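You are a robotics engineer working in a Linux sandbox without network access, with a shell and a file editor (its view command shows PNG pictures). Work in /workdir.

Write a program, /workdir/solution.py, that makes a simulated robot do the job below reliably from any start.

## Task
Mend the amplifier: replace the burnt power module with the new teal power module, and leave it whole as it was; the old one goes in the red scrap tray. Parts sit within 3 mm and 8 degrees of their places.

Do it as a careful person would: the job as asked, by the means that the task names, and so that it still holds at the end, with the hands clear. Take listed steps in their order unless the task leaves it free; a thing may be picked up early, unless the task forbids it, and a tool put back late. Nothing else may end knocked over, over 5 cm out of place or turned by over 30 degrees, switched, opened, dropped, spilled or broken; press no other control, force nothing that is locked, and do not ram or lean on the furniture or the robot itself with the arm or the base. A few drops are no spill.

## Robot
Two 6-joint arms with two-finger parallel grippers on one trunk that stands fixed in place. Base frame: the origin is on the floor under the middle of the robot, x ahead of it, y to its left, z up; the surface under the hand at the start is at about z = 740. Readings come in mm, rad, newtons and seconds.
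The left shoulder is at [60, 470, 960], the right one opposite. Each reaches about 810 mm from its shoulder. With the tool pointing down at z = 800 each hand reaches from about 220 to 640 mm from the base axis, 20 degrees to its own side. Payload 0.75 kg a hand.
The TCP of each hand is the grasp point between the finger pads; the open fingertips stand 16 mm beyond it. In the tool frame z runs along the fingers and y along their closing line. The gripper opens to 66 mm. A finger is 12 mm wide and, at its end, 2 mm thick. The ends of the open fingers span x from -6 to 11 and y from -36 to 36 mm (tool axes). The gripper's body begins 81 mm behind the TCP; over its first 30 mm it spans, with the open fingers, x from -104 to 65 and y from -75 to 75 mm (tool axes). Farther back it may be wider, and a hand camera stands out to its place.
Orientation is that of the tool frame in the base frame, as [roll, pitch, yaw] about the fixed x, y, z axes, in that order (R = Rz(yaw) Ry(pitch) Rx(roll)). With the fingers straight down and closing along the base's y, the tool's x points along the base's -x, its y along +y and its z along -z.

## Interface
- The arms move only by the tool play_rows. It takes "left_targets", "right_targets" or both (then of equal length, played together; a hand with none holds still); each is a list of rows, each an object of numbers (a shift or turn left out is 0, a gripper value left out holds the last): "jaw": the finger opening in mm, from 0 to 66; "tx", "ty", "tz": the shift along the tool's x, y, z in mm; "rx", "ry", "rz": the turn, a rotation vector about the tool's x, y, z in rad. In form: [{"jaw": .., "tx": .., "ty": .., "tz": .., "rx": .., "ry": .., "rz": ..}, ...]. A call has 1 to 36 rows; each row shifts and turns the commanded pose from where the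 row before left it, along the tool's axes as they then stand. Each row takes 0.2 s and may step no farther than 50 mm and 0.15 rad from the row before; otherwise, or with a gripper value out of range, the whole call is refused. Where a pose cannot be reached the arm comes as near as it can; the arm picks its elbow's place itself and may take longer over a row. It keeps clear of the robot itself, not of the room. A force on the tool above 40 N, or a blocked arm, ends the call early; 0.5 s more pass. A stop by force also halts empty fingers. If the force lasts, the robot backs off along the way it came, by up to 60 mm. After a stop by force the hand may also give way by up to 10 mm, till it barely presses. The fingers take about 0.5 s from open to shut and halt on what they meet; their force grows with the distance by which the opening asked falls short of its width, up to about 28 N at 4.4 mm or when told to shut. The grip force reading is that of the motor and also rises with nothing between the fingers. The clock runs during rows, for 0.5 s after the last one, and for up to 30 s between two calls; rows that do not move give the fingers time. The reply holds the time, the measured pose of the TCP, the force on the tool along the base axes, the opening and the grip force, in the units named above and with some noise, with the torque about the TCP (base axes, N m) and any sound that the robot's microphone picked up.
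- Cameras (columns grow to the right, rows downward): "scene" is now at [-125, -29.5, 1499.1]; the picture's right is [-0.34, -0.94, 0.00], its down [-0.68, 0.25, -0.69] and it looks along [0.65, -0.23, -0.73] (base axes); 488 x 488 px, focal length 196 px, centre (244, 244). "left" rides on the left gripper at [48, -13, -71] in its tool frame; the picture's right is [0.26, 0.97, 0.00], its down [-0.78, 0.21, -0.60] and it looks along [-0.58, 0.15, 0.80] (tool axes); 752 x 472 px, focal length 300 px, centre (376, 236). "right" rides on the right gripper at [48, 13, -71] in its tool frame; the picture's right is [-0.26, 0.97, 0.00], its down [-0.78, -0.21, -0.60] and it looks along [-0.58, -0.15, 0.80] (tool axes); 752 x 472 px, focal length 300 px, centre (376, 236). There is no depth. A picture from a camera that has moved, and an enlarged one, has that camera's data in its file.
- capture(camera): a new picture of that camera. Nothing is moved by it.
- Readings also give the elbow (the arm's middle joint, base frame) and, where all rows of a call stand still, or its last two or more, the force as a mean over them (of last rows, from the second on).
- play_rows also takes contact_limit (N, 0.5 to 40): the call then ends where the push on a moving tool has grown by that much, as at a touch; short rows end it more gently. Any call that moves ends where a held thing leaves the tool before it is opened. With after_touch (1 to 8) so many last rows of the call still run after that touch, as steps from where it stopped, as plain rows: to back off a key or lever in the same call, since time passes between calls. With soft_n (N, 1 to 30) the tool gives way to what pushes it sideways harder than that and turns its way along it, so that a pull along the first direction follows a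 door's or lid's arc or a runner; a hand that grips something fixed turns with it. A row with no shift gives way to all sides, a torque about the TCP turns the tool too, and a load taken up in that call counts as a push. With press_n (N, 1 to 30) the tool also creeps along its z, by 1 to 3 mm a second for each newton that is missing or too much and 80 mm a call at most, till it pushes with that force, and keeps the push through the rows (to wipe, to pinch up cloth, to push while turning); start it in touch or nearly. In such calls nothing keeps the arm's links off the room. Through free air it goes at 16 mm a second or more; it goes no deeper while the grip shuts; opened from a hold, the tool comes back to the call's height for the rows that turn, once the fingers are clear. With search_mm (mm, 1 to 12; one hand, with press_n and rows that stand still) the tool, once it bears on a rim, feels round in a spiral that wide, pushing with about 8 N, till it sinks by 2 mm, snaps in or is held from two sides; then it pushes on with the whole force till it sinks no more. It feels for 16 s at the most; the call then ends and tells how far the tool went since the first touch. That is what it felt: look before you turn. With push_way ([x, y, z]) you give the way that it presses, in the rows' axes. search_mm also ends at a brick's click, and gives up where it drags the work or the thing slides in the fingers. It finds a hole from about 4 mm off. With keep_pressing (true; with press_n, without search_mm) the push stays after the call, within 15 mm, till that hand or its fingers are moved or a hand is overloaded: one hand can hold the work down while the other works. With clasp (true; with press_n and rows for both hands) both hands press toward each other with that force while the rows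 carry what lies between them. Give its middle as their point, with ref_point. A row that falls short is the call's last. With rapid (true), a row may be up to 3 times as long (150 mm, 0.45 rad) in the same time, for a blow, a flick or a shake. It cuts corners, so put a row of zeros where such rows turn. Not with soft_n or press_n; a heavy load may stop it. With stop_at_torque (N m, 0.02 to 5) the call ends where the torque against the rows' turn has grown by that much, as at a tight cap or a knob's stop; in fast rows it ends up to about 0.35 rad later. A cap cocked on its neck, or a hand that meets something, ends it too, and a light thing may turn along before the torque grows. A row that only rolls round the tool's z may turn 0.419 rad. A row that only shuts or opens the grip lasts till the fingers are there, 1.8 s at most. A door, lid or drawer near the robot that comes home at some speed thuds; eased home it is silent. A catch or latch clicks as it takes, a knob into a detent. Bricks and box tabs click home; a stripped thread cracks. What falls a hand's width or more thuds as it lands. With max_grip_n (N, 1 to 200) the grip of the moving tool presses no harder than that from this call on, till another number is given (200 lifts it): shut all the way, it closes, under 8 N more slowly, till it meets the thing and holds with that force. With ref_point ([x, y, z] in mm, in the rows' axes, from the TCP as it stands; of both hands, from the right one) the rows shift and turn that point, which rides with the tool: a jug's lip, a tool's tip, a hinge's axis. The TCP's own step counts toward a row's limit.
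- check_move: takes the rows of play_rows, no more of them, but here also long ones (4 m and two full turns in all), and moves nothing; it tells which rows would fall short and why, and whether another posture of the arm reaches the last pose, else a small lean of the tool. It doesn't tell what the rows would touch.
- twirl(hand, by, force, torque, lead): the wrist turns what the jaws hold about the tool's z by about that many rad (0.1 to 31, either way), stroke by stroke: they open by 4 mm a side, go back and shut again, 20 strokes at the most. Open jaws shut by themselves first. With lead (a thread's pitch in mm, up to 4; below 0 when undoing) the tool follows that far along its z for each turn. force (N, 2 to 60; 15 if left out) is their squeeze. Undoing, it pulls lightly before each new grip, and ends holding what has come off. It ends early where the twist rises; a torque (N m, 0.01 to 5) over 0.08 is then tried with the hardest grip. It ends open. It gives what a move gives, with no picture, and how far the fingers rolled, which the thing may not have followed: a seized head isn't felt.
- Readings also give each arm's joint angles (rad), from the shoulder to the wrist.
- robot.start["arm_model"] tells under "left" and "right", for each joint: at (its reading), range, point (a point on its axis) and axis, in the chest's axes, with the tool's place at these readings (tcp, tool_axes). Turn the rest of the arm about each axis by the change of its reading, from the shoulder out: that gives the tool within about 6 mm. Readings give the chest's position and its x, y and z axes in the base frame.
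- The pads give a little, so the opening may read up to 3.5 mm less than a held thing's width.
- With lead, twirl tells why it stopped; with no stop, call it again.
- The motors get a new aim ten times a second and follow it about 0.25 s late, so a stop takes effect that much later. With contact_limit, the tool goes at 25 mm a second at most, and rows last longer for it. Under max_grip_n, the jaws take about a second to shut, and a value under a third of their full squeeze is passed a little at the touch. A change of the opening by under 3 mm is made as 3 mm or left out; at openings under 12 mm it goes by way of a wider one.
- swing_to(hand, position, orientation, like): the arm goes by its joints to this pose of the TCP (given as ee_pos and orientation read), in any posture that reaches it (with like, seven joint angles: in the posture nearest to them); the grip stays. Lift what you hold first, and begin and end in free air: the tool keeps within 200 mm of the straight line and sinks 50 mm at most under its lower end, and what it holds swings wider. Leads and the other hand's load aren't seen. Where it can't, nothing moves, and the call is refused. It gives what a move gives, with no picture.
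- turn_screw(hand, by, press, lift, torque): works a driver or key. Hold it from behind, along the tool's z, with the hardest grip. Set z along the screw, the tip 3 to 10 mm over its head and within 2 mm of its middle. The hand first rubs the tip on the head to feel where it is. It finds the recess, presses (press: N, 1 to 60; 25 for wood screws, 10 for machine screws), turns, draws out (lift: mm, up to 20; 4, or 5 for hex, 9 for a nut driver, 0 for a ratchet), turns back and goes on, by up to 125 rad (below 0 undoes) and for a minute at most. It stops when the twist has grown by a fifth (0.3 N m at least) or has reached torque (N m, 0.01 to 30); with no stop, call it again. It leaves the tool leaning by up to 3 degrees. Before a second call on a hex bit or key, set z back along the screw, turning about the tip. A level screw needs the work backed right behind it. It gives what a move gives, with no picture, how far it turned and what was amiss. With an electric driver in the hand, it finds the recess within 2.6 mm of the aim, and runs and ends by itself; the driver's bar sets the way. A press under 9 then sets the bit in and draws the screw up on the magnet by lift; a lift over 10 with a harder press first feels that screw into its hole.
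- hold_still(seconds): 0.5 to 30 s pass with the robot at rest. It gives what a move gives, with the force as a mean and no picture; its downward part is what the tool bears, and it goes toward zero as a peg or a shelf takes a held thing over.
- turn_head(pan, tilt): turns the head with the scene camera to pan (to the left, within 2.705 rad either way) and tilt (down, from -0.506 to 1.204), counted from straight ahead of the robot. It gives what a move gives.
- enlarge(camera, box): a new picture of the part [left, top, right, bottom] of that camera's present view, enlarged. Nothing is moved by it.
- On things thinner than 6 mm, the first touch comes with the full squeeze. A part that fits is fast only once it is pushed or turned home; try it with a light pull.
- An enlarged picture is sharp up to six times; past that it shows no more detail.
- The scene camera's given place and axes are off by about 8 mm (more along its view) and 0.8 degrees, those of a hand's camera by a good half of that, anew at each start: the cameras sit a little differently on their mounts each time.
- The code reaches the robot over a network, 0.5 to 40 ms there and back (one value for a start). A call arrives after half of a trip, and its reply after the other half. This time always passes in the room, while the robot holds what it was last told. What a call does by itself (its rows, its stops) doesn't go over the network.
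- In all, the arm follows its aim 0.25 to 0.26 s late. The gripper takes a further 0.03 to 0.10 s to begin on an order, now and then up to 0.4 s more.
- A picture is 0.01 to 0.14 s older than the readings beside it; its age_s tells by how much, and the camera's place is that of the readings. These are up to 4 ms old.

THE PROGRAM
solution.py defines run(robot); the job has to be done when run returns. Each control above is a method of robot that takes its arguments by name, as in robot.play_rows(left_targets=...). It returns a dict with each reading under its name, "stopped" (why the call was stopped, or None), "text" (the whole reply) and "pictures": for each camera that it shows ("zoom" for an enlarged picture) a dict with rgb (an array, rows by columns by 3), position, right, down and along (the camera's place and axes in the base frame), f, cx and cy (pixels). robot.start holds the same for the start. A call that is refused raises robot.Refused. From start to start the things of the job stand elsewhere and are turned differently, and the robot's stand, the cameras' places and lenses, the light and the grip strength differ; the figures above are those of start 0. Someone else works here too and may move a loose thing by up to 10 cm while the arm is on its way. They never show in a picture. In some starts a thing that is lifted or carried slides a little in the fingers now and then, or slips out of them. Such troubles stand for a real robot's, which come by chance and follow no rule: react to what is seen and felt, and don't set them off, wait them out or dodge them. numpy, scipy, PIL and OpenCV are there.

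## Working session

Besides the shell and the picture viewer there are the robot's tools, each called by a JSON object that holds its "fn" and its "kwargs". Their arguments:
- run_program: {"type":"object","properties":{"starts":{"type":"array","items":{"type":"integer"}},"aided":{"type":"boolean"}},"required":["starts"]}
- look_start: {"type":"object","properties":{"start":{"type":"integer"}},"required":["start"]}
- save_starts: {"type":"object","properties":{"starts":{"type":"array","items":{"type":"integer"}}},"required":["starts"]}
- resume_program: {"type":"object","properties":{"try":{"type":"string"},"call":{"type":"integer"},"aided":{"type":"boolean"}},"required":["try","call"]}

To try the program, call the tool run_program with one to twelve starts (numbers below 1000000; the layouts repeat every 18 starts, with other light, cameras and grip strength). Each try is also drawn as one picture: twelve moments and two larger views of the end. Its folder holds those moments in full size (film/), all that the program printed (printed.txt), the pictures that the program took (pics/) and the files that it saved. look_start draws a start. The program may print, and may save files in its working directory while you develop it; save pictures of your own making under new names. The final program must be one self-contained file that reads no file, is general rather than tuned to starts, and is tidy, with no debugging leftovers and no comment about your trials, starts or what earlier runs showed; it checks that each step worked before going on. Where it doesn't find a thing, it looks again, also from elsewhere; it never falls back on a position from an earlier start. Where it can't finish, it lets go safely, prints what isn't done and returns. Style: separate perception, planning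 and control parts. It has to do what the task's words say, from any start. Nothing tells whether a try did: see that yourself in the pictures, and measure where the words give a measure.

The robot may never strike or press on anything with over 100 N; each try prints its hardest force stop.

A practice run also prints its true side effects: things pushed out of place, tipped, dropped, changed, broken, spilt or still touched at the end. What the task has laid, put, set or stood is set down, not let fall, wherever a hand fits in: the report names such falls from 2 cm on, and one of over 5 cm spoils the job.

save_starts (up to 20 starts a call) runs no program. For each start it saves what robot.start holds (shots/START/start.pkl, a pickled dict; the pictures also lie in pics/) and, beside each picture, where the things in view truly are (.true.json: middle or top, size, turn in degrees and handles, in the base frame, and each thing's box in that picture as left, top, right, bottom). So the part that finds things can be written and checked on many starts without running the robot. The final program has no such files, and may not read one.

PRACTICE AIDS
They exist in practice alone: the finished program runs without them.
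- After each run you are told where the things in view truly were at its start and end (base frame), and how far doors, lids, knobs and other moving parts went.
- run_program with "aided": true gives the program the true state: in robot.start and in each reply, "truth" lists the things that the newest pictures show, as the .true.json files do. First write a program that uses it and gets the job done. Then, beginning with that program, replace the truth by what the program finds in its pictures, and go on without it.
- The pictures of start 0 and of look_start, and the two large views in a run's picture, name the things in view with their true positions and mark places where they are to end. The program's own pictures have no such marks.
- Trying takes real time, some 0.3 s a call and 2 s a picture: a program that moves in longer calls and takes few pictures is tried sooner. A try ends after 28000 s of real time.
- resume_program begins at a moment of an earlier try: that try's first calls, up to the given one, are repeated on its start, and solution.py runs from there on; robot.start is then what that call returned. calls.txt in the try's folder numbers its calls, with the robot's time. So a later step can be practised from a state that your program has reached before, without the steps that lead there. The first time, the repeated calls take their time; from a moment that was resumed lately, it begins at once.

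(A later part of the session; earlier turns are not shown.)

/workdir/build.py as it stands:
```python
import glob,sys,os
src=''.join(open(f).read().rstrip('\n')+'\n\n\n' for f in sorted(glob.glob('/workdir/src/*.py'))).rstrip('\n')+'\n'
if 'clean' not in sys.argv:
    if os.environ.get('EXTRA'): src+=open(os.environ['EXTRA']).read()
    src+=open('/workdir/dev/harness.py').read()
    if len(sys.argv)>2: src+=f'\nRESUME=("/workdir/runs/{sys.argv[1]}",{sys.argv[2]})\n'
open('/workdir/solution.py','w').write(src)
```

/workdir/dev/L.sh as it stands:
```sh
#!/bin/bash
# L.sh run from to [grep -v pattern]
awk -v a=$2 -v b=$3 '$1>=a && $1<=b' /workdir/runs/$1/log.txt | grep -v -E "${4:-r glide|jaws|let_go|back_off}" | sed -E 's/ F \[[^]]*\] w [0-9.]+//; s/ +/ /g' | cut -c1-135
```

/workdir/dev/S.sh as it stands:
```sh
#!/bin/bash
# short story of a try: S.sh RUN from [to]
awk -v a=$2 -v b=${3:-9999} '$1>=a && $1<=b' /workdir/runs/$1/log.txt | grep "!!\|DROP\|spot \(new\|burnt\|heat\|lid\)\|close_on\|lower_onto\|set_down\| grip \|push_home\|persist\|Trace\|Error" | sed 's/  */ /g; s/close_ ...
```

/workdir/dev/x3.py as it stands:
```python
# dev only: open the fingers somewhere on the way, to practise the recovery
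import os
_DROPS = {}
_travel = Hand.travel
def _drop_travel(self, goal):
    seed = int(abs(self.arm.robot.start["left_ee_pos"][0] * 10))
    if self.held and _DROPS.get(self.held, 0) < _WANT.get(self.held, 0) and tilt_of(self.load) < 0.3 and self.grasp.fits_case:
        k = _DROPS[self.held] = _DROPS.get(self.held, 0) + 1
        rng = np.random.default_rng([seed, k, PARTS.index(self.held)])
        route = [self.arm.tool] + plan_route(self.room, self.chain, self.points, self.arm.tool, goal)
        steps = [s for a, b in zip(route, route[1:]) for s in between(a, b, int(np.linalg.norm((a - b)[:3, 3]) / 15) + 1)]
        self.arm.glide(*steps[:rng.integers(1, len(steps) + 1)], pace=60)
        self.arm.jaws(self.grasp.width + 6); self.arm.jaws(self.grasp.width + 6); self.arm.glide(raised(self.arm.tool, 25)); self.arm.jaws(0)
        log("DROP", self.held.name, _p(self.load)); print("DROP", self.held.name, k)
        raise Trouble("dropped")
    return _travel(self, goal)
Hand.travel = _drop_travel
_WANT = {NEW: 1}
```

```bash
cd /workdir; dev/L.sh 045_start187 118 260 "jaws|let_go|back_off|r settle" | head -130
```

```text
 123 brace
 124 l glide [406.8 18.7 827.1 y-90.7 t41.9] miss 2.7 -1.2 2.6 -0.1 -0.5 0.3
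 125 l settle [409.5 17.3 828.0 y-90.6 t41.8] miss -0.1 0.2 1.8 -0.2 0.1 0.0 True
 126 l glide [410.5 16.1 807.8 y-90.6 t42.2] miss -1.0 1.4 -3.0 0.2 0.6 -0.1
 127 l lean -2 [408.4 17.1 800.4 y-90.5 t42.0] miss 1.1 0.5 -0.6 0.0 0.1 -0.1
 128 l lean -6 [408.5 17.1 800.4 y-90.5 t42.0] miss 1.0 0.5 -0.6 0.0 0.0 0.0
 129 l lean -12 [408.6 17.0 800.3 y-90.5 t42.1] miss 0.9 0.5 -0.5 0.1 0.0 0.0
 130 l lean -18 [408.6 17.1 800.3 y-90.5 t42.0] miss 0.9 0.4 -0.5 0.0 0.0 0.0
 130 unplug 57
 131 r lean 3 [401.8 -59.1 773.1 y-89.3 t14.5] miss -0.3 0.0 0.2 0.2 0.1 -0.1
 132 r lean 6 [401.8 -59.1 773.3 y-89.4 t14.6] miss -0.3 -0.0 0.0 0.1 0.0 -0.1
 133 r lean 9 [401.8 -58.9 773.4 y-89.4 t14.6] miss -0.3 -0.2 -0.1 0.1 0.0 -0.1
 134 r lean 12 [401.8 -58.8 773.7 y-89.7 t14.6] miss -0.3 -0.3 -0.4 0.1 -0.0 0.3
 135 r lean 15 [401.7 -58.7 774.0 y-89.6 t14.6] miss -0.2 -0.4 -0.7 0.1 -0.0 0.2
 136 r lean 18 [401.8 -58.7 774.3 y-89.5 t14.6] miss -0.3 -0.4 -1.0 0.1 0.1 0.1
 137 r lean 21 [401.9 -58.7 774.5 y-89.5 t14.6] miss -0.4 -0.4 -1.2 0.1 0.1 0.1
 138 r lean 24 [402.1 -58.8 774.7 y-89.4 t14.6] miss -0.6 -0.3 -1.4 0.1 0.1 0.0
 139 r lean 27 [402.5 -58.8 775.1 y-89.4 t14.7] miss -1.0 -0.3 -1.8 -0.1 -0.0 -0.0
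 140 r lean 30 [402.9 -58.6 775.9 y-89.5 t14.8] miss -1.4 -0.5 -2.6 -0.1 0.1 0.1
 141 r lean 33 [403.4 -58.4 776.6 y-89.5 t14.8] miss -1.9 -0.7 -3.3 -0.1 0.0 0.1
 142 r lean 36 [403.7 -58.3 777.1 y-89.4 t14.9] miss -2.2 -0.8 -3.8 -0.2 0.1 0.0
 143 !! lean Trouble('stopped in row 2 (right hand): the arm was blocked; the commanded pose is now the measured one')
 143 recover
 146 r glide [409.3 -60.1 824.6 y-89.4 t16.5] miss -4.6 -5.4 -10.2 -1.2 1.2 -0.1
 146 end_brace
 148 l glide [415.8 82.4 914.3 y-90.8 t45.3] miss -5.7 5.1 -34.5 3.3 2.8 -0.8
 149 l glide [280.0 303.8 1007.2 y1.1 t1.8] miss -0.0 -3.8 -7.2 0.9 1.6 -1.1
 150 r glide [408.6 -61.9 840.8 y-89.8 t16.4] miss 0.7 1.8 -1.7 0.1 -0.2 0.3
 152 scrap
 152 observe burnt module
 154 r glide [403.5 -73.7 845.8 y89.6 t0.8] miss 1.1 1.3 9.0 0.6 -0.5 0.4
 155 spot burnt module [403.4 -56.3 777.7 y2.6 t14.6] (1.0, 108) 1 true(407 -58 766 y2 t14)
 157 r glide [390.7 -66.1 851.5 y45.2 t0.4] miss -0.9 -0.2 3.3 0.3 -0.2 -0.2
 158 spot burnt module [403.1 -56.2 777.1 y2.0 t13.3] (1.0, 108) 1 true(407 -58 766 y2 t14)
 160 r glide [381.5 -54.5 850.0 y0.0 t0.7] miss 2.1 3.1 4.8 0.5 -0.5 -0.0
 161 spot burnt module [402.5 -55.8 777.7 y2.6 t14.9] (1.0, 108) 1 true(407 -58 766 y2 t14)
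 161 spot burnt module CANNOT LIE -15.423161313655214
 161 spot burnt module CANNOT LIE -15.363699717216377
 161 spot burnt module AGREED [403.4 -56.2 777.2 y-177.6 t16.0] [('[403.5 -55.8 776.5 y-177.2 t16.1]', 1.21)]
 161 end_brace
 161 look_round burnt module
 161 pick burnt module
 162 grasp[0.0 5.0 2.0 y90.0 t15.0] w32 o46 True
 162 close_on burnt module grasp[0.0 5.0 2.0 y90.0 t15.0] w32 o46 True
 164 r glide [400.7 -50.6 816.7 y91.8 t2.1] miss 1.4 -1.8 -1.2 -0.2 0.2 0.3
 165 spot burnt module [403.1 -55.7 776.5 y2.4 t14.0] (1.0, 108) 1 true(407 -58 766 y2 t14)
 168 r glide [404.0 -49.9 782.4 y92.5 t1.3] miss -1.1 -1.5 -2.7 -0.0 0.1 -0.2
 170 spot burnt module [403.1 -55.7 776.4 y2.4 t14.2] (1.0, 108) 1 true(407 -58 766 y2 t14)
 171 lift T[402.9 -51.7 778.9 y92.3 t1.4]
 172 r glide [402.2 -52.5 844.6 y92.4 t1.1] miss 0.7 0.8 2.8 -0.0 -0.4 -0.0
 173 grip 0.0 0.4 0.5 -0.6 0.5 -0.4 load [402.4 -56.6 842.1 y2.1 t13.3] true(406 -59 832 y2 t14)
 173 observe scrap tray
 175 r glide [471.0 -329.0 850.0 y90.1 t0.4] miss -2.9 -2.5 -2.7 0.1 0.4 -0.1
 176 spot scrap tray [474.2 -291.0 765.6 y0.6 t0.1] (0.91, 58) 1 true(475 -300 753 y0 t0)
 178 r glide [473.1 -288.4 809.3 y90.9 t14.4] miss 0.9 2.0 1.2 -0.0 -0.6 0.2
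 179 grip 0.0 0.3 0.5 0.1 0.2 -0.3 load [473.2 -293.1 807.8 y0.6 t0.8] true(474 -298 798 y0 t2)
 180 spot scrap tray [474.1 -294.7 765.5 y0.6 t0.3] (1.0, 75) 1 true(475 -300 753 y0 t0)
 180 lower_onto [474.2 -291.0 763.9 y0.6 t0.0]
 182 r glide [474.9 -286.0 771.0 y91.0 t14.9] miss -0.9 -0.3 -0.6 -0.2 0.3 -0.2
 183 r lean -2 [473.7 -286.2 765.8 y90.9 t14.9] miss 0.3 -0.1 -0.4 -0.1 -0.0 -0.0 pop
 184 r lean -5 [473.8 -286.3 765.7 y90.9 t15.0] miss 0.2 0.0 -0.3 -0.0 0.1 -0.1 pop
 185 r lean -8 [474.0 -286.3 765.6 y90.9 t15.0] miss 0.0 0.0 -0.2 -0.0 0.1 -0.1 pop
 188 r glide [471.9 -280.7 797.3 y90.7 t15.2] miss 1.9 3.3 2.3 -0.1 -0.3 0.2
 188 scrap
 188 observe burnt module
 190 r glide [474.3 -310.6 842.4 y90.1 t0.3] miss -0.1 -1.4 -3.1 0.2 0.2 -0.1
 191 spot burnt module [474.1 -291.8 765.0 y0.8 t0.6] (1.0, 108) 1 true(475 -296 754 y0 t0)
 191 end_brace
 191 look_round burnt module
 192 spot scrap tray [474.3 -297.7 765.9 y0.7 t0.3] (1.0, 71) 1 true(475 -300 753 y0 t0)
 192 persist fit the new module
 192 fit new module
 192 gauge_case new module
 192 observe amplifier
 194 r glide [400.0 -80.7 873.2 y89.9 t0.3] miss 1.3 1.4 1.9 0.3 -0.1 0.1
 195 spot amplifier [402.2 -24.8 800.1 y1.1 t0.3] (0.94, 255) 1 true(400 -30 770 y1 t0)
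 195 observe new module
 197 r glide [347.4 -186.3 840.2 y89.8 t0.6] miss -3.4 -3.9 -1.5 -0.3 0.5 0.2
 198 spot new module None (0.42, 131) 5 true(340 -178 750 y8 t29)
 200 r glide [329.6 -183.6 839.7 y45.0 t0.2] miss -0.3 -0.5 -1.1 -0.1 0.1 -0.0
 201 spot new module None (0.44, 164) 5 true(340 -178 750 y8 t29)
 203 r glide [321.2 -172.4 835.0 y0.4 t0.8] miss 1.9 3.1 3.7 0.3 -0.7 -0.4
 204 spot new module None (0.39, 141) 4 true(340 -178 750 y8 t29)
 204 spot new module AGREED [342.8 -173.3 760.2 y-171.9 t28.8] [('[343.5 -172.9 759.0 y-170.7 t27.9]', 1.18)]
 204 look_round new module
 205 spot scrap tray [471.9 -299.5 765.4 y0.9 t0.1] (1.0, 41) 1 true(475 -300 753 y0 t0)
 206 spot carrier [288.0 -205.7 752.4 y-10.5 t0.2] (1.0, 66) 1 true(290 -208 746 y-11 t0)
 206 pick new module
 207 grasp[-2.1 0.0 3.2 y0.0 t30.0] w44 o58 False
 207 close_on new module grasp[-2.1 0.0 3.2 y0.0 t30.0] w44 o58 False
 209 r glide [342.8 -170.8 801.5 y8.0 t1.6] miss -1.0 -2.5 -2.5 -0.0 0.4 0.1
 210 spot new module [343.3 -173.2 760.0 y8.2 t29.1] (0.96, 141) 1 true(340 -178 750 y8 t29)
 212 r glide [343.4 -174.3 763.4 y8.1 t0.8] miss -0.3 1.1 0.5 0.2 -0.1 0.2
 219 spot new module [343.9 -173.0 759.3 y8.1 t28.9] (0.9, 129) 1 true(340 -178 750 y8 t29)
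 222 lift T[344.8 -172.2 761.6 y8.1 t1.0]
 223 r glide [344.0 -172.8 843.8 y7.9 t0.9] miss 0.8 0.6 0.6 -0.1 -0.1 0.2
 224 grip -2.7 -0.0 0.6 0.2 -0.5 -0.1 load [342.2 -173.1 841.9 y7.7 t28.6] true(339 -178 832 y7 t29)
 224 park
 227 r glide [353.2 -309.1 788.9 y90.6 t29.5] miss -3.2 -0.2 -1.0 -0.0 0.8 -0.2
 228 grip -3.0 -0.0 0.5 0.4 -0.1 0.1 load [353.3 -310.0 786.2 y90.4 t0.8] true(354 -314 776 y-90 t0)
 228 lower_onto [350.0 -310.0 760.3 y90.0 t0.0]
 231 r glide [350.4 -308.7 769.5 y90.0 t30.0] miss -0.5 -0.4 -1.5 -0.2 0.2 0.1
 232 r lean -2 [349.6 -309.1 762.9 y90.0 t30.2] miss 0.3 -0.1 0.0 -0.3 0.0 0.0 pop
 233 r lean -5 [349.7 -309.4 762.8 y89.9 t30.1] miss 0.2 0.2 0.1 -0.2 -0.1 0.1 pop
 234 r lean -8 [349.8 -309.3 762.8 y90.0 t29.9] miss 0.2 0.2 0.1 -0.1 -0.1 -0.0 pop
 237 r glide [351.4 -327.4 793.5 y90.2 t29.8] miss -2.1 0.3 -0.1 0.2 0.3 0.2
 237 fit new module
 237 gauge_case new module
 237 observe amplifier
 239 r glide [400.7 -84.5 872.8 y89.8 t0.9] miss 1.5 5.7 2.3 0.8 -0.3 0.2
 240 spot amplifier [402.2 -24.7 799.9 y1.1 t0.2] (0.94, 287) 1 true(400 -30 770 y1 t0)
 240 observe new module
 242 r glide [354.3 -329.1 840.9 y89.9 t0.6] miss -4.5 -2.2 -2.3 -0.2 0.6 0.1
 243 spot new module [349.6 -310.7 760.8 y90.1 t0.6] (0.97, 141) 1 true(350 -314 750 y-90 t0)
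 243 look_round new module
 244 spot scrap tray [479.4 -289.8 761.7 y0.6 t0.4] (1.0, 72) 1 true(475 -300 753 y0 t0)
 245 spot carrier [288.4 -204.1 751.7 y-10.3 t0.1] (1.0, 31) 1 true(290 -208 746 y-11 t0)
 245 pick new module
 246 grasp[-0.0 -2.8 3.0 y-90.0 t0.0] w32 o46 True
 246 close_on new module grasp[-0.0 -2.8 3.0 y-90.0 t0.0] w32 o46 True
 248 r glide [352.3 -311.9 798.8 y0.1 t0.4] miss 0.1 1.2 0.0 0.1 -0.4 -0.0
 249 spot new module [350.0 -310.4 760.6 y90.2 t0.5] (1.0, 131) 1 true(350 -314 750 y-90 t0)
 250 r glide [353.7 -310.2 763.6 y0.1 t0.3] miss -1.0 -0.2 0.0 0.3 -0.0 0.1
 259 spot new module [349.9 -310.3 760.3 y90.2 t0.6] (0.95, 131) 1 true(350 -314 750 y-90 t0)
```

```bash
cd /workdir; dev/S.sh 045_start191 55 200; dev/S.sh 045_start191 295 330; echo; dev/S.sh 045_start186 220 245;  echo; dev/S.sh 045_start185 60 110
```

```text
 58 spot heat sink [357.3 -60.2 772.5 y-0.4 t0.2] (0.97, 242) 1 true(355 -58 782 y0 t0)
 59 heat sink grasp[0.0 2.8 21.5 y90.0 t0.0] w40 o54 True
 62 spot heat sink [357.0 -60.1 771.9 y-0.2 t0.6] (0.96, 284) 1 true(355 -58 782 y0 t0)
 67 spot heat sink [357.0 -59.7 771.9 y-0.3 t0.4] (0.95, 283) 1 true(355 -58 782 y0 t0)
 71 grip -0.0 0.4 0.7 -0.1 0.3 -0.1 load [356.4 -60.9 820.4 y-0.3 t0.6] true(354 -59 830 y0 t0)
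 74 !! glide Trouble('stopped in row 6 (right hand): the held thing left the tool; the commanded pose is now the measured one')
 82 spot heat sink None (0.51, 349) 5 true(379 -89 788 y4 t91)
 85 spot heat sink None (0.44, 380) 2 true(379 -89 788 y4 t91)
 88 spot heat sink None (0.45, 419) 5 true(379 -89 788 y4 t91)
 88 spot heat sink AGREED T[382.6 -104.6 788.9 y0.5 t87.6] [('T[382.8 -103.7 787.9 y2.0 t86.1]', 0.65)]
 89 heat sink grasp[0.0 -23.0 17.0 y90.0 t75.0] w40 o48 False
 92 spot heat sink T[378.1 -101.8 789.8 y-174.3 t89.2] (0.8, 151) 1 true(379 -89 788 y4 t91)
 101 spot heat sink None (0.47, 196) 1 true(379 -86 780 y5 t120)
 101 !! confirm Trouble('the heat sink is no longer seen where it was')
 107 spot heat sink None (0.55, 265) 3 true(379 -87 780 y3 t120)
 110 spot heat sink None (0.52, 289) 6 true(379 -87 780 y3 t120)
 113 spot heat sink None (0.65, 295) 6 true(379 -87 780 y3 t120)
 113 spot heat sink AGREED T[381.2 -97.7 786.5 y3.1 t60.5] [('T[382.2 -96.8 785.6 y4.9 t61.8]', 1.03)]
 114 heat sink grasp[-0.0 -24.2 9.9 y90.0 t120.0] w40 o48 False
 117 spot heat sink T[381.6 -97.5 785.1 y-176.9 t60.1] (0.85, 274) 1 true(379 -87 780 y3 t120)
 124 spot heat sink T[381.7 -97.0 786.4 y-176.5 t59.9] (0.75, 264) 1 true(379 -87 780 y3 t120)
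 130 grip -0.3 1.9 0.5 0.6 1.6 -0.2 load [380.8 -97.6 855.2 y3.2 t119.7] true(378 -87 850 y3 t120)
 133 !! glide Trouble('stopped in row 8 (right hand): the held thing left the tool; the commanded pose is now the measured one')
 141 spot heat sink None (0.51, 178) 11 true(441 -215 765 y0 t24)
 144 spot heat sink None (0.5, 256) 8 true(441 -215 765 y0 t24)
 147 spot heat sink None (0.48, 226) 8 true(441 -215 765 y0 t24)
 147 spot heat sink AGREED [442.6 -222.5 755.5 y179.6 t24.5] [('[442.8 -222.5 754.6 y179.2 t24.5]', 1.16)]
 148 heat sink grasp[0.0 0.4 21.9 y90.0 t15.0] w40 o54 True
 151 spot heat sink [442.4 -222.0 754.7 y-0.6 t24.7] (0.99, 246) 1 true(441 -215 765 y0 t24)
 158 spot heat sink [442.2 -221.7 754.5 y-0.6 t24.6] (0.95, 246) 1 true(441 -215 765 y0 t24)
 161 grip 0.1 0.3 0.4 0.4 -0.3 -0.1 load [438.4 -224.8 820.4 y-0.7 t25.4] true(437 -218 830 y0 t25)
 165 grip 0.1 0.3 0.5 0.4 -0.3 -0.1 load [533.3 -470.6 768.7 y0.3 t0.4] true(533 -466 780 y1 t0)
 165 lower_onto [530.0 -470.0 740.0 y0.0 t0.0]
 176 spot heat sink [528.9 -470.5 739.3 y0.0 t0.4] (1.0, 269) 1 true(529 -465 750 y0 t0)
 176 persist put the burnt module in the scrap tray
 196 spot burnt module [356.9 -60.7 773.3 y-0.7 t0.4] (1.0, 108) 1 true(355 -59 762 y0 t0)
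 196 burnt module grasp[-0.0 -5.0 2.0 y-90.0 t15.0] w32 o46 True
 199 spot burnt module [356.6 -60.5 772.5 y-0.6 t0.6] (1.0, 108) 1 true(355 -59 762 y0 t0)
 297 spot new module [358.9 -59.7 773.0 y0.7 t0.5] (0.93, 131) 1 true(357 -58 762 y1 t1)
 297 persist refit the heat sink
 303 spot heat sink [528.5 -470.5 739.1 y0.2 t0.3] (0.99, 250) 1 true(529 -465 750 y0 t0)
 304 heat sink grasp[0.0 2.8 21.5 y90.0 t0.0] w40 o54 True
 307 spot heat sink None (0.21, 267) 1 true(574 -491 750 y2 t0)
 307 !! confirm Trouble('the heat sink is no longer seen where it was')
 316 spot heat sink [573.8 -497.0 739.1 y1.7 t0.3] (1.0, 261) 5 true(574 -491 750 y2 t0)
 317 heat sink grasp[0.0 2.8 21.5 y90.0 t0.0] w40 o54 True
 320 spot heat sink [573.7 -496.6 738.1 y1.7 t0.1] (0.98, 296) 1 true(574 -491 750 y2 t0)
 330 spot heat sink [573.2 -496.4 737.9 y1.8 t0.1] (0.98, 283) 1 true(574 -491 750 y2 t0)

 220 spot new module [399.1 -49.6 773.2 y2.2 t0.3] (0.95, 131) 1 true(408 -56 762 y2 t0)
 220 persist refit the heat sink
 226 spot heat sink [299.2 -351.3 740.5 y-89.9 t0.4] (1.0, 249) 1 true(305 -355 750 y89 t0)
 227 heat sink grasp[0.0 2.8 21.5 y90.0 t0.0] w40 o54 True
 230 spot heat sink None (0.17, 287) 1 true(375 -348 750 y85 t0)
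 230 !! confirm Trouble('the heat sink is no longer seen where it was')
 239 spot heat sink None (0.56, 199) 10 true(375 -348 750 y85 t0)
 242 spot heat sink [368.5 -343.3 741.9 y-94.2 t0.4] (0.99, 219) 7 true(375 -348 750 y85 t0)
 243 heat sink grasp[0.0 2.8 21.5 y90.0 t0.0] w40 o54 True

 61 spot heat sink [397.9 -56.0 772.3 y0.4 t0.5] (0.95, 296) 1 true(405 -58 782 y0 t0)
 73 spot heat sink [397.9 -56.0 772.3 y0.3 t0.4] (0.95, 283) 1 true(405 -58 782 y0 t0)
 76 !! glide Trouble('stopped in row 5 (right hand): the held thing left the tool; the commanded pose is now the measured one')
 84 spot heat sink [398.4 -56.0 774.0 y0.4 t0.2] (0.99, 241) 2 true(405 -58 783 y0 t0)
 85 heat sink grasp[0.0 2.8 21.5 y90.0 t0.0] w40 o54 True
 88 spot heat sink [398.8 -55.6 773.0 y0.4 t0.4] (0.95, 261) 1 true(405 -58 783 y0 t0)
 93 spot heat sink [398.4 -55.9 773.4 y0.4 t0.3] (0.97, 283) 1 true(405 -58 783 y0 t0)
 102 grip 0.1 0.5 0.9 0.6 -0.3 -0.1 load [397.2 -56.8 817.0 y0.6 t0.1] true(404 -59 827 y0 t0)
 106 grip 0.1 0.6 0.7 0.7 -0.5 -0.3 load [566.1 -469.2 770.8 y-0.3 t0.6] true(570 -471 780 y-1 t0)
 106 lower_onto [560.0 -470.0 740.0 y0.0 t0.0]
```

```bash
cd /workdir; sed -i 's/^_WANT = .*/_WANT = {LID: 1}/' dev/x3.py; EXTRA=dev/x3.py python3 build.py
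```

```text
(no output)
```

{"fn": "run_program", "kwargs": {"starts": [189,181,182,183,184,186,187,188,190,192], "aided": true}}

```text
start 189: the program ran to its end; ended at 418 s after 419 calls; force stops 0; side effects: none; picture: runs/046_start189/film.png
truly, at the start (base frame, mm): teal power module middle [314.0, -347.0, 750.0], turned 61.0 degrees; amplifier lid middle [355.0, -30.0, 810.0], turned -90.0 degrees; red scrap tray top [425.0, -300.0, 744.0], turned -90.0 degrees; amplifier middle [349.0, -30.0, 770.0], turned -90.0 degrees; module carrier middle [285.0, -245.0, 746.0], turned -90.0 degrees; red scrap tray middle [425.0, -300.0, 753.0], turned -90.0 degrees; leaflet middle [611.0, 26.0, 873.0], turned -106.0 degrees
truly, at the end (base frame, mm): teal power module middle [314.0, -347.0, 750.0], turned 61.0 degrees; heat sink middle [355.0, -58.0, 782.0], turned -90.0 degrees; amplifier lid middle [397.0, -403.0, 769.0], turned -172.0 degrees; burnt power module middle [355.0, -58.0, 762.0], turned -90.0 degrees; red scrap tray top [420.0, -300.0, 744.0], turned -93.0 degrees; red scrap tray middle [420.0, -300.0, 753.0], turned -93.0 degrees; module carrier middle [285.0, -245.0, 746.0], turned -90.0 degrees; amplifier middle [349.0, -30.0, 770.0], turned -90.0 degrees
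DROP the lid 1
take off the lid: dropped
Not done: take off the lid; take off the heat sink; put the burnt module in the scrap tray; fit the new module; refit the heat sink; refit the lid

start 181: the program ran to its end; ended at 504 s after 403 calls; force stops 0; side effects: none; picture: runs/046_start181/film.png
truly, at the start (base frame, mm): teal power module middle [530.0, -176.0, 750.0], turned 20.0 degrees; amplifier lid middle [455.0, -30.0, 810.0], turned -90.0 degrees; red scrap tray top [525.0, -300.0, 744.0], turned -90.0 degrees; module carrier middle [385.0, -245.0, 746.0], turned -90.0 degrees; red scrap tray middle [525.0, -300.0, 753.0], turned -90.0 degrees; amplifier middle [449.0, -30.0, 770.0], turned -90.0 degrees; leaflet middle [742.0, -54.0, 873.0], turned -93.0 degrees
truly, at the end (base frame, mm): heat sink middle [456.0, -58.0, 782.0], turned 91.0 degrees; amplifier lid middle [456.0, -30.0, 810.0], turned -89.0 degrees; burnt power module middle [525.0, -295.0, 754.0], turned 90.0 degrees; red scrap tray top [525.0, -300.0, 744.0], turned -90.0 degrees; module carrier middle [385.0, -245.0, 746.0], turned -90.0 degrees; red scrap tray middle [525.0, -300.0, 753.0], turned -90.0 degrees; amplifier middle [450.0, -30.0, 770.0], turned -89.0 degrees
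DROP the lid 1
take off the lid: dropped
refit the heat sink: there is no free way for the hand
The amplifier is mended.

start 182: the program ran to its end; ended at 1061 s after 879 calls; force stops 3, the hardest at 42 N; side effects: amp case was pushed out of place; amp scrap was pushed out of place; amp carrier was pushed out of place; picture: runs/046_start182/film.png
truly, at the start (base frame, mm): teal power module middle [420.0, -188.0, 750.0], turned -107.0 degrees; amplifier lid middle [405.0, -30.0, 810.0], turned -90.0 degrees; red scrap tray top [475.0, -300.0, 744.0], turned -90.0 degrees; amplifier middle [399.0, -30.0, 770.0], turned -90.0 degrees; module carrier middle [335.0, -245.0, 746.0], turned -90.0 degrees; leaflet middle [655.0, -100.0, 873.0], turned -91.0 degrees; red scrap tray middle [475.0, -300.0, 753.0], turned -90.0 degrees
truly, at the end (base frame, mm): heat sink middle [344.0, -514.0, 790.0], turned -88.0 degrees; amplifier lid middle [345.0, -485.0, 818.0], turned -88.0 degrees; burnt power module middle [496.0, -386.0, 754.0], turned 137.0 degrees; red scrap tray top [500.0, -393.0, 744.0], turned -39.0 degrees; amplifier middle [336.0, -487.0, 777.0], turned -88.0 degrees; module carrier middle [315.0, -529.0, 746.0], turned -70.0 degrees; red scrap tray middle [500.0, -393.0, 753.0], turned -39.0 degrees
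DROP the lid 1
take off the lid: dropped
refit the lid: stopped in row 2 (right hand): the held thing left the tool; the commanded pose is now the measured one
refit the lid: the lid does not come loose
refit the lid: stopped in row 3 (right hand): the force on the tool passed its limit at 40 N (the readings are from after the stop); the commanded pose is now the measured one
refit the lid: the amplifier is not found
Not done: refit the lid

start 183: the program ran to its end; ended at 335 s after 320 calls; force stops 0; side effects: none; picture: runs/046_start183/film.png
truly, at the start (base frame, mm): teal power module middle [419.0, -162.0, 750.0], turned -146.0 degrees; amplifier lid middle [455.0, -30.0, 810.0], turned -90.0 degrees; red scrap tray top [525.0, -300.0, 744.0], turned -90.0 degrees; amplifier middle [449.0, -30.0, 770.0], turned -90.0 degrees; module carrier middle [385.0, -245.0, 746.0], turned -90.0 degrees; red scrap tray middle [525.0, -300.0, 753.0], turned -90.0 degrees; leaflet middle [750.0, -113.0, 873.0], turned -75.0 degrees
truly, at the end (base frame, mm): heat sink middle [459.0, -55.0, 782.0], turned -88.0 degrees; amplifier lid middle [458.0, -27.0, 810.0], turned -89.0 degrees; burnt power module middle [528.0, -296.0, 754.0], turned 90.0 degrees; red scrap tray top [525.0, -300.0, 744.0], turned -90.0 degrees; module carrier middle [385.0, -245.0, 746.0], turned -90.0 degrees; red scrap tray middle [525.0, -300.0, 753.0], turned -90.0 degrees; amplifier middle [452.0, -27.0, 770.0], turned -89.0 degrees
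DROP the lid 1
take off the lid: dropped
The amplifier is mended.

start 184: the program ran to its end; ended at 410 s after 374 calls; force stops 0; side effects: none; picture: runs/046_start184/film.png
truly, at the start (base frame, mm): teal power module middle [288.0, -157.0, 750.0], turned 135.0 degrees; amplifier lid middle [405.0, -30.0, 810.0], turned -90.0 degrees; red scrap tray top [475.0, -300.0, 744.0], turned -90.0 degrees; amplifier middle [399.0, -30.0, 770.0], turned -90.0 degrees; red scrap tray middle [475.0, -300.0, 753.0], turned -90.0 degrees; module carrier middle [335.0, -245.0, 746.0], turned -90.0 degrees; leaflet middle [685.0, -87.0, 873.0], turned -94.0 degrees
truly, at the end (base frame, mm): teal power module middle [406.0, -59.0, 762.0], turned -89.0 degrees; heat sink middle [406.0, -58.0, 782.0], turned -89.0 degrees; amplifier lid middle [406.0, -30.0, 810.0], turned -89.0 degrees; burnt power module middle [477.0, -295.0, 754.0], turned 90.0 degrees; red scrap tray top [476.0, -299.0, 744.0], turned -90.0 degrees; module carrier middle [335.0, -245.0, 746.0], turned -90.0 degrees; red scrap tray middle [476.0, -299.0, 753.0], turned -90.0 degrees; amplifier middle [400.0, -30.0, 770.0], turned -89.0 degrees
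DROP the lid 1
take off the lid: dropped
The amplifier is mended.

start 186: the program ran to its end; ended at 365 s after 345 calls; force stops 0; side effects: none; picture: runs/046_start186/film.png
truly, at the start (base frame, mm): teal power module middle [428.0, -198.0, 750.0], turned -10.0 degrees; amplifier lid middle [405.0, -30.0, 810.0], turned -90.0 degrees; red scrap tray top [475.0, -300.0, 744.0], turned -90.0 degrees; amplifier middle [399.0, -30.0, 770.0], turned -90.0 degrees; module carrier middle [335.0, -245.0, 746.0], turned -90.0 degrees; red scrap tray middle [475.0, -300.0, 753.0], turned -90.0 degrees
truly, at the end (base frame, mm): heat sink middle [405.0, -58.0, 782.0], turned -90.0 degrees; amplifier lid middle [405.0, -30.0, 810.0], turned -90.0 degrees; burnt power module middle [479.0, -296.0, 754.0], turned 90.0 degrees; red scrap tray top [476.0, -300.0, 744.0], turned -90.0 degrees; module carrier middle [335.0, -245.0, 746.0], turned -90.0 degrees; red scrap tray middle [476.0, -300.0, 753.0], turned -90.0 degrees; amplifier middle [399.0, -30.0, 770.0], turned -90.0 degrees
take off the lid: stopped in row 5 (right hand): the held thing left the tool; the commanded pose is now the measured one
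The amplifier is mended.

start 187: the program ran to its end; ended at 375 s after 347 calls; force stops 0; side effects: none; picture: runs/046_start187/film.png
truly, at the start (base frame, mm): teal power module middle [340.0, -178.0, 750.0], turned 98.0 degrees; amplifier lid middle [405.0, -30.0, 810.0], turned -90.0 degrees; red scrap tray top [475.0, -300.0, 744.0], turned -90.0 degrees; amplifier middle [399.0, -30.0, 770.0], turned -90.0 degrees; red scrap tray middle [475.0, -300.0, 753.0], turned -90.0 degrees; module carrier middle [290.0, -208.0, 746.0], turned -101.0 degrees; leaflet middle [646.0, -5.0, 873.0], turned -87.0 degrees
truly, at the end (base frame, mm): teal power module middle [405.0, -59.0, 762.0], turned -90.0 degrees; heat sink middle [405.0, -59.0, 782.0], turned -90.0 degrees; amplifier lid middle [404.0, -31.0, 810.0], turned -90.0 degrees; burnt power module middle [474.0, -296.0, 754.0], turned 90.0 degrees; red scrap tray top [475.0, -300.0, 744.0], turned -90.0 degrees; red scrap tray middle [475.0, -300.0, 753.0], turned -90.0 degrees; module carrier middle [290.0, -208.0, 746.0], turned -101.0 degrees; amplifier middle [398.0, -31.0, 770.0], turned -90.0 degrees
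DROP the lid 1
take off the lid: dropped
The amplifier is mended.

start 188: the program ran to its end; ended at 354 s after 333 calls; force stops 0; side effects: none; picture: runs/046_start188/film.png
truly, at the start (base frame, mm): teal power module middle [338.0, -309.0, 750.0], turned 79.0 degrees; amplifier lid middle [405.0, -30.0, 810.0], turned -90.0 degrees; red scrap tray top [475.0, -300.0, 744.0], turned -90.0 degrees; amplifier middle [399.0, -30.0, 770.0], turned -90.0 degrees; leaflet middle [627.0, 79.0, 873.0], turned -77.0 degrees; module carrier middle [335.0, -245.0, 746.0], turned -90.0 degrees; red scrap tray middle [475.0, -300.0, 753.0], turned -90.0 degrees
truly, at the end (base frame, mm): teal power module middle [406.0, -59.0, 762.0], turned 91.0 degrees; heat sink middle [406.0, -59.0, 782.0], turned -89.0 degrees; amplifier lid middle [406.0, -31.0, 810.0], turned -89.0 degrees; burnt power module middle [488.0, -291.0, 754.0], turned 91.0 degrees; red scrap tray top [484.0, -299.0, 744.0], turned -89.0 degrees; module carrier middle [335.0, -242.0, 746.0], turned -91.0 degrees; red scrap tray middle [484.0, -299.0, 753.0], turned -89.0 degrees; amplifier middle [400.0, -31.0, 770.0], turned -89.0 degrees
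DROP the lid 1
take off the lid: dropped
The amplifier is mended.

start 190: the program ran to its end; ended at 426 s after 402 calls; force stops 0; side effects: none; picture: runs/046_start190/film.png
truly, at the start (base frame, mm): teal power module middle [529.0, -176.0, 750.0], turned -93.0 degrees; amplifier lid middle [455.0, -30.0, 810.0], turned -90.0 degrees; red scrap tray top [525.0, -300.0, 744.0], turned -90.0 degrees; amplifier middle [449.0, -30.0, 770.0], turned -90.0 degrees; module carrier middle [385.0, -245.0, 746.0], turned -90.0 degrees; red scrap tray middle [525.0, -300.0, 753.0], turned -90.0 degrees
truly, at the end (base frame, mm): heat sink middle [457.0, -57.0, 782.0], turned -89.0 degrees; amplifier lid middle [457.0, -29.0, 810.0], turned -89.0 degrees; burnt power module middle [528.0, -295.0, 754.0], turned 90.0 degrees; red scrap tray top [525.0, -300.0, 744.0], turned -90.0 degrees; module carrier middle [385.0, -244.0, 746.0], turned -90.0 degrees; red scrap tray middle [525.0, -300.0, 753.0], turned -90.0 degrees; amplifier middle [451.0, -29.0, 770.0], turned -89.0 degrees
DROP the lid 1
take off the lid: dropped
refit the lid: stopped in row 7 (right hand): the held thing left the tool; the commanded pose is now the measured one
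refit the lid: stopped in row 8 (right hand): the held thing left the tool; the commanded pose is now the measured one
The amplifier is mended.

start 192: the program ran to its end; ended at 440 s after 389 calls; force stops 0; side effects: none; picture: runs/046_start192/film.png
truly, at the start (base frame, mm): teal power module middle [289.0, -129.0, 750.0], turned 25.0 degrees; amplifier lid middle [405.0, -30.0, 810.0], turned -90.0 degrees; red scrap tray top [475.0, -300.0, 744.0], turned -90.0 degrees; amplifier middle [399.0, -30.0, 770.0], turned -90.0 degrees; module carrier middle [335.0, -245.0, 746.0], turned -90.0 degrees; red scrap tray middle [475.0, -300.0, 753.0], turned -90.0 degrees; leaflet middle [651.0, -80.0, 873.0], turned -93.0 degrees
truly, at the end (base frame, mm): heat sink middle [408.0, -56.0, 782.0], turned -89.0 degrees; amplifier lid middle [407.0, -28.0, 810.0], turned -89.0 degrees; burnt power module middle [479.0, -305.0, 754.0], turned 94.0 degrees; red scrap tray top [475.0, -309.0, 744.0], turned -86.0 degrees; module carrier middle [327.0, -259.0, 746.0], turned -98.0 degrees; red scrap tray middle [475.0, -309.0, 753.0], turned -86.0 degrees; amplifier middle [401.0, -29.0, 770.0], turned -89.0 degrees
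DROP the lid 1
take off the lid: dropped
take off the lid: the lid is no longer seen where it was
take off the heat sink: stopped in row 7 (right hand): the held thing left the tool; the commanded pose is now the measured one
fit the new module: the new module is no longer seen where it was
The amplifier is mended.
```

```bash
cd /workdir; grep -n '!!' runs/046_start182/log.txt | head -12 | cut -c1-160; N=$(grep -m1 'left the tool' runs/046_start182/log.txt | awk '{print $1}'); dev/L.sh 046_start182 $((N-8)) $((N+130)) "jaws|let_go|back_off|r settle|r glide" | head -150
```

```text
53:  44    !! park Trouble('dropped')
349: 278     !! lean Trouble('stopped in row 2 (right hand): the held thing left the tool; the commanded pose is now the measured one')
382: 306     !! unplug Trouble('the lid does not come loose')
411: 327    !! glide Trouble('stopped in row 3 (right hand): the force on the tool passed its limit at 40 N (the readings are from after the stop); the commande
416: 332    !! glide Trouble('stopped in row 20 (right hand): the force on the tool passed its limit at 42 N (the readings are from after the stop); the command
470: 403     !! observe Trouble('the amplifier is not found')
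512: 459     !! observe Trouble('the amplifier is not found')
554: 515     !! observe Trouble('the amplifier is not found')
602: 580     !! observe Trouble('the amplifier is not found')
648: 642     !! observe Trouble('the amplifier is not found')
690: 698     !! observe Trouble('the amplifier is not found')
726: 745     !! observe Trouble('the amplifier is not found')
 270 grip -0.0 -0.1 -19.2 -0.6 0.2 -0.1 load [422.5 -40.3 827.6 y-0.2 t1.3] true(407 -29 836 y1 t1)
 273 grip -0.0 -0.1 -19.2 -0.6 0.2 -0.0 load [422.7 -40.6 817.1 y-0.3 t0.1] true(407 -29 826 y1 t0)
 274 push_home [423.1 -40.5 802.0 y-0.3 t0.0]
 275 r lean -1 [423.1 -38.8 853.3 y89.8 t0.6] miss -0.1 0.7 1.2 -0.0 -0.1 -0.0
 276 r lean -1 [423.2 -38.3 849.9 y89.8 t0.7] miss -0.2 0.7 0.5 -0.0 0.0 -0.0
 277 r lean -1 [423.7 -37.8 846.9 y89.8 t0.8] miss -0.8 0.4 -0.0 -0.1 0.2 0.0
 278 !! lean Trouble('stopped in row 2 (right hand): the held thing left the tool; the commanded pose is now the measured one')
 278 recover
 278 end_brace
 283 fit lid
 283 observe lid
 286 spot lid [422.7 -40.1 802.8 y-0.3 t0.1] (0.97, 390) 2 true(407 -29 811 y1 t0)
 286 pick lid
 287 grasp[0.0 2.8 21.5 y90.0 t0.0] w14 o28 True
 287 close_on lid grasp[0.0 2.8 21.5 y90.0 t0.0] w14 o28 True
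 290 spot lid [422.6 -40.5 803.0 y-0.3 t0.2] (0.96, 232) 1 true(407 -29 811 y1 t0)
 297 spot lid [422.6 -40.4 802.8 y-0.2 t0.2] (0.9, 203) 1 true(407 -29 811 y1 t0)
 298 unplug
 299 r lean 3 [422.6 -37.4 823.7 y89.7 t0.1] miss 0.0 0.0 0.0 0.0 0.0 0.0
 300 r lean 6 [422.7 -37.6 823.7 y89.7 t0.2] miss -0.1 0.2 -0.0 0.1 -0.0 0.0
 301 r lean 9 [422.8 -37.7 824.1 y89.7 t0.2] miss -0.2 0.3 -0.4 0.1 -0.0 0.0
 302 r lean 12 [423.2 -37.4 824.5 y89.7 t0.1] miss -0.6 -0.0 -0.8 0.0 0.1 0.0
 303 r lean 15 [424.3 -36.5 825.0 y89.7 t0.3] miss -1.7 -0.9 -1.4 -0.3 0.4 -0.0
 304 r lean 18 [424.4 -36.4 825.3 y89.7 t0.4] miss -1.8 -1.0 -1.7 -0.4 0.4 -0.0
 305 r lean 21 [424.7 -36.0 827.7 y89.7 t0.5] miss -2.1 -1.4 -4.1 -0.5 0.4 0.0
 306 r lean 24 [426.3 -34.9 830.0 y89.7 t0.7] miss -3.6 -2.5 -6.4 -0.7 0.6 0.0
 306 !! unplug Trouble('the lid does not come loose')
 306 recover
 309 end_brace
 312 fit lid
 312 observe lid
 315 spot lid [426.3 -38.1 803.0 y0.1 t0.3] (0.99, 361) 1 true(409 -27 811 y2 t0)
 315 pick lid
 316 grasp[0.0 2.8 21.5 y90.0 t0.0] w14 o28 True
 316 close_on lid grasp[0.0 2.8 21.5 y90.0 t0.0] w14 o28 True
 319 spot lid [425.5 -38.2 802.8 y0.1 t0.0] (0.98, 223) 1 true(409 -27 811 y2 t0)
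 321 spot lid [425.4 -38.0 802.9 y0.1 t0.2] (0.91, 205) 1 true(409 -27 811 y2 t0)
 322 lift T[425.5 -35.6 823.8 y90.2 t0.1]
 324 grip 0.1 0.6 0.5 0.3 -0.2 -0.2 load [420.9 -44.5 815.2 y0.0 t2.4] true(405 -33 824 y1 t2)
 324 park
 327 !! glide Trouble('stopped in row 3 (right hand): the force on the tool passed its limit at 40 N (the readings are from after the s
 327 recover
 327 end_brace
 329 park
 332 !! glide Trouble('stopped in row 20 (right hand): the force on the tool passed its limit at 42 N (the readings are from after the 
 332 set_down
 333 r lean -2 [348.1 -492.4 825.3 y90.7 t4.1] miss -0.5 0.1 -2.8 0.0 0.3 -0.0
 334 r lean -2 [348.9 -492.3 824.9 y90.9 t4.0] miss -1.3 0.0 -5.3 -0.0 0.6 -0.2
 335 r lean -2 [349.4 -492.4 824.9 y91.1 t4.1] miss -1.8 0.2 -8.4 0.1 0.8 -0.4
 341 fit lid
 341 gauge_case lid
 341 observe amplifier
 344 spot amplifier None (0.1, 171) 2 true(336 -487 777 y2 t5)
 347 spot amplifier None (0.23, 286) 2 true(336 -487 777 y2 t5)
 350 spot amplifier None (0.28, 304) 3 
 355 spot amplifier None (0.41, 313) 3 true(336 -487 777 y2 t5)
 358 spot amplifier None (0.33, 159) 4 true(336 -487 777 y2 t5)
 361 spot amplifier None (0.58, 124) 5 true(336 -487 777 y2 t5)
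 364 spot amplifier None (0.42, 203) 4 true(336 -487 777 y2 t5)
 367 spot amplifier None (0.28, 354) 3 true(336 -487 777 y2 t5)
 370 spot amplifier None (0.38, 163) 4 true(336 -487 777 y2 t5)
 373 spot amplifier None (0.03, 169) 1 true(336 -487 777 y2 t5)
 376 spot amplifier None (0.36, 158) 3 true(336 -487 777 y2 t5)
 379 spot amplifier None (0.42, 231) 3 true(336 -487 777 y2 t5)
 386 spot amplifier None (0.54, 276) 4 true(336 -487 777 y2 t5)
 389 spot amplifier None (0.31, 278) 4 true(336 -487 777 y2 t5)
 392 spot amplifier None (0.31, 266) 3 true(336 -487 777 y2 t5)
 397 spot amplifier None (0.35, 236) 4 true(336 -487 777 y2 t5)
 400 spot amplifier None (0.41, 354) 4 true(336 -487 777 y2 t5)
 403 spot amplifier None (0.27, 206) 2 true(336 -487 777 y2 t5)
 403 !! observe Trouble('the amplifier is not found')
 403 recover
 403 end_brace
 406 fit lid
 406 gauge_case lid
 406 observe amplifier
```

```bash
cd /workdir; dev/L.sh 046_start189 34 110 "jaws|let_go|back_off|r settle|r glide" | head -70
```

```text
 34 spot lid [344.2 -27.0 801.5 y0.4 t0.0] (0.92, 178) 1 true(355 -30 810 y0 t0)
 35 unplug
 36 r lean 3 [343.8 -24.1 824.4 y90.4 t0.6] miss 0.4 -0.3 -1.6 -0.1 -0.1 0.1 pop
 36 lift T[344.2 -24.4 822.8 y90.6 t0.6]
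 38 grip 0.1 0.1 0.3 0.5 -0.5 -0.1 load [343.1 -28.0 836.9 y0.5 t0.4] true(354 -31 845 y0 t1)
 38 park
 45 DROP the lid [382.5 -395.3 860.3 y-74.9 t0.4]
 45 !! park Trouble('dropped')
 45 recover
 45 end_brace
 50 set_aside lid
 50 observe lid
 53 spot lid None (0.46, 327) 3 true(404 -402 769 y-82 t14)
 56 spot lid None (0.52, 381) 3 true(404 -402 769 y-82 t14)
 59 spot lid None (0.56, 398) 4 true(404 -402 769 y-82 t14)
 59 spot lid AGREED [395.7 -397.0 761.6 y-81.1 t14.0] [('[395.7 -396.8 761.8 y-80.7 t12.8]', 0.92)]
 59 pick lid
 60 grasp[0.0 2.8 21.5 y90.0 t0.0] w14 o28 True
 60 close_on lid grasp[0.0 2.8 21.5 y90.0 t0.0] w14 o28 True
 63 spot lid [395.9 -397.0 761.1 y-81.1 t14.0] (0.88, 214) 1 true(404 -402 769 y-82 t14)
 70 spot lid [395.8 -397.3 760.9 y-81.2 t14.1] (0.89, 171) 1 true(404 -402 769 y-82 t14)
 77 lift T[399.2 -401.6 780.2 y8.8 t14.4]
 79 grip 0.0 0.4 1.7 0.6 -0.3 -0.0 load [394.7 -397.5 844.1 y-81.7 t14.1] true(403 -402 852 y-82 t14)
 79 park
 83 grip 0.1 0.4 1.6 0.7 -0.4 -0.0 load [399.1 -397.4 786.2 y-81.3 t13.9] true(407 -402 794 y-82 t14)
 83 lower_onto [395.8 -397.3 760.9 y-81.2 t14.1]
 86 r lean -2 [398.3 -401.5 780.2 y9.0 t14.4] miss 0.8 -0.2 -0.2 0.1 -0.0 -0.1 pop
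 87 r lean -5 [398.3 -401.5 780.0 y9.0 t14.4] miss 0.8 -0.2 0.0 0.1 -0.0 -0.1 pop
 88 r lean -8 [398.5 -401.5 779.9 y9.0 t14.5] miss 0.6 -0.1 0.1 -0.1 0.1 -0.1 pop
 91 set_aside lid
 91 observe lid
 94 spot lid [394.6 -396.6 761.3 y-81.3 t14.1] (0.97, 150) 3 true(403 -402 769 y-82 t14)
 97 spot lid [394.9 -397.0 761.3 y-81.2 t13.9] (1.0, 309) 1 true(403 -402 769 y-82 t14)
 97 pick lid
 98 grasp[0.0 2.8 21.5 y90.0 t0.0] w14 o28 True
 98 close_on lid grasp[0.0 2.8 21.5 y90.0 t0.0] w14 o28 True
 101 spot lid [395.1 -397.3 761.0 y-81.2 t13.9] (0.92, 196) 1 true(403 -402 769 y-82 t14)
 106 spot lid [395.1 -397.0 761.2 y-81.2 t14.1] (0.85, 179) 1 true(403 -402 769 y-82 t14)
 107 lift T[398.7 -402.3 780.4 y8.7 t14.0]
 109 grip 0.0 0.3 1.8 0.7 0.0 -0.0 load [392.6 -398.5 841.7 y-81.5 t13.6] true(400 -403 849 y-82 t14)
 109 park
```

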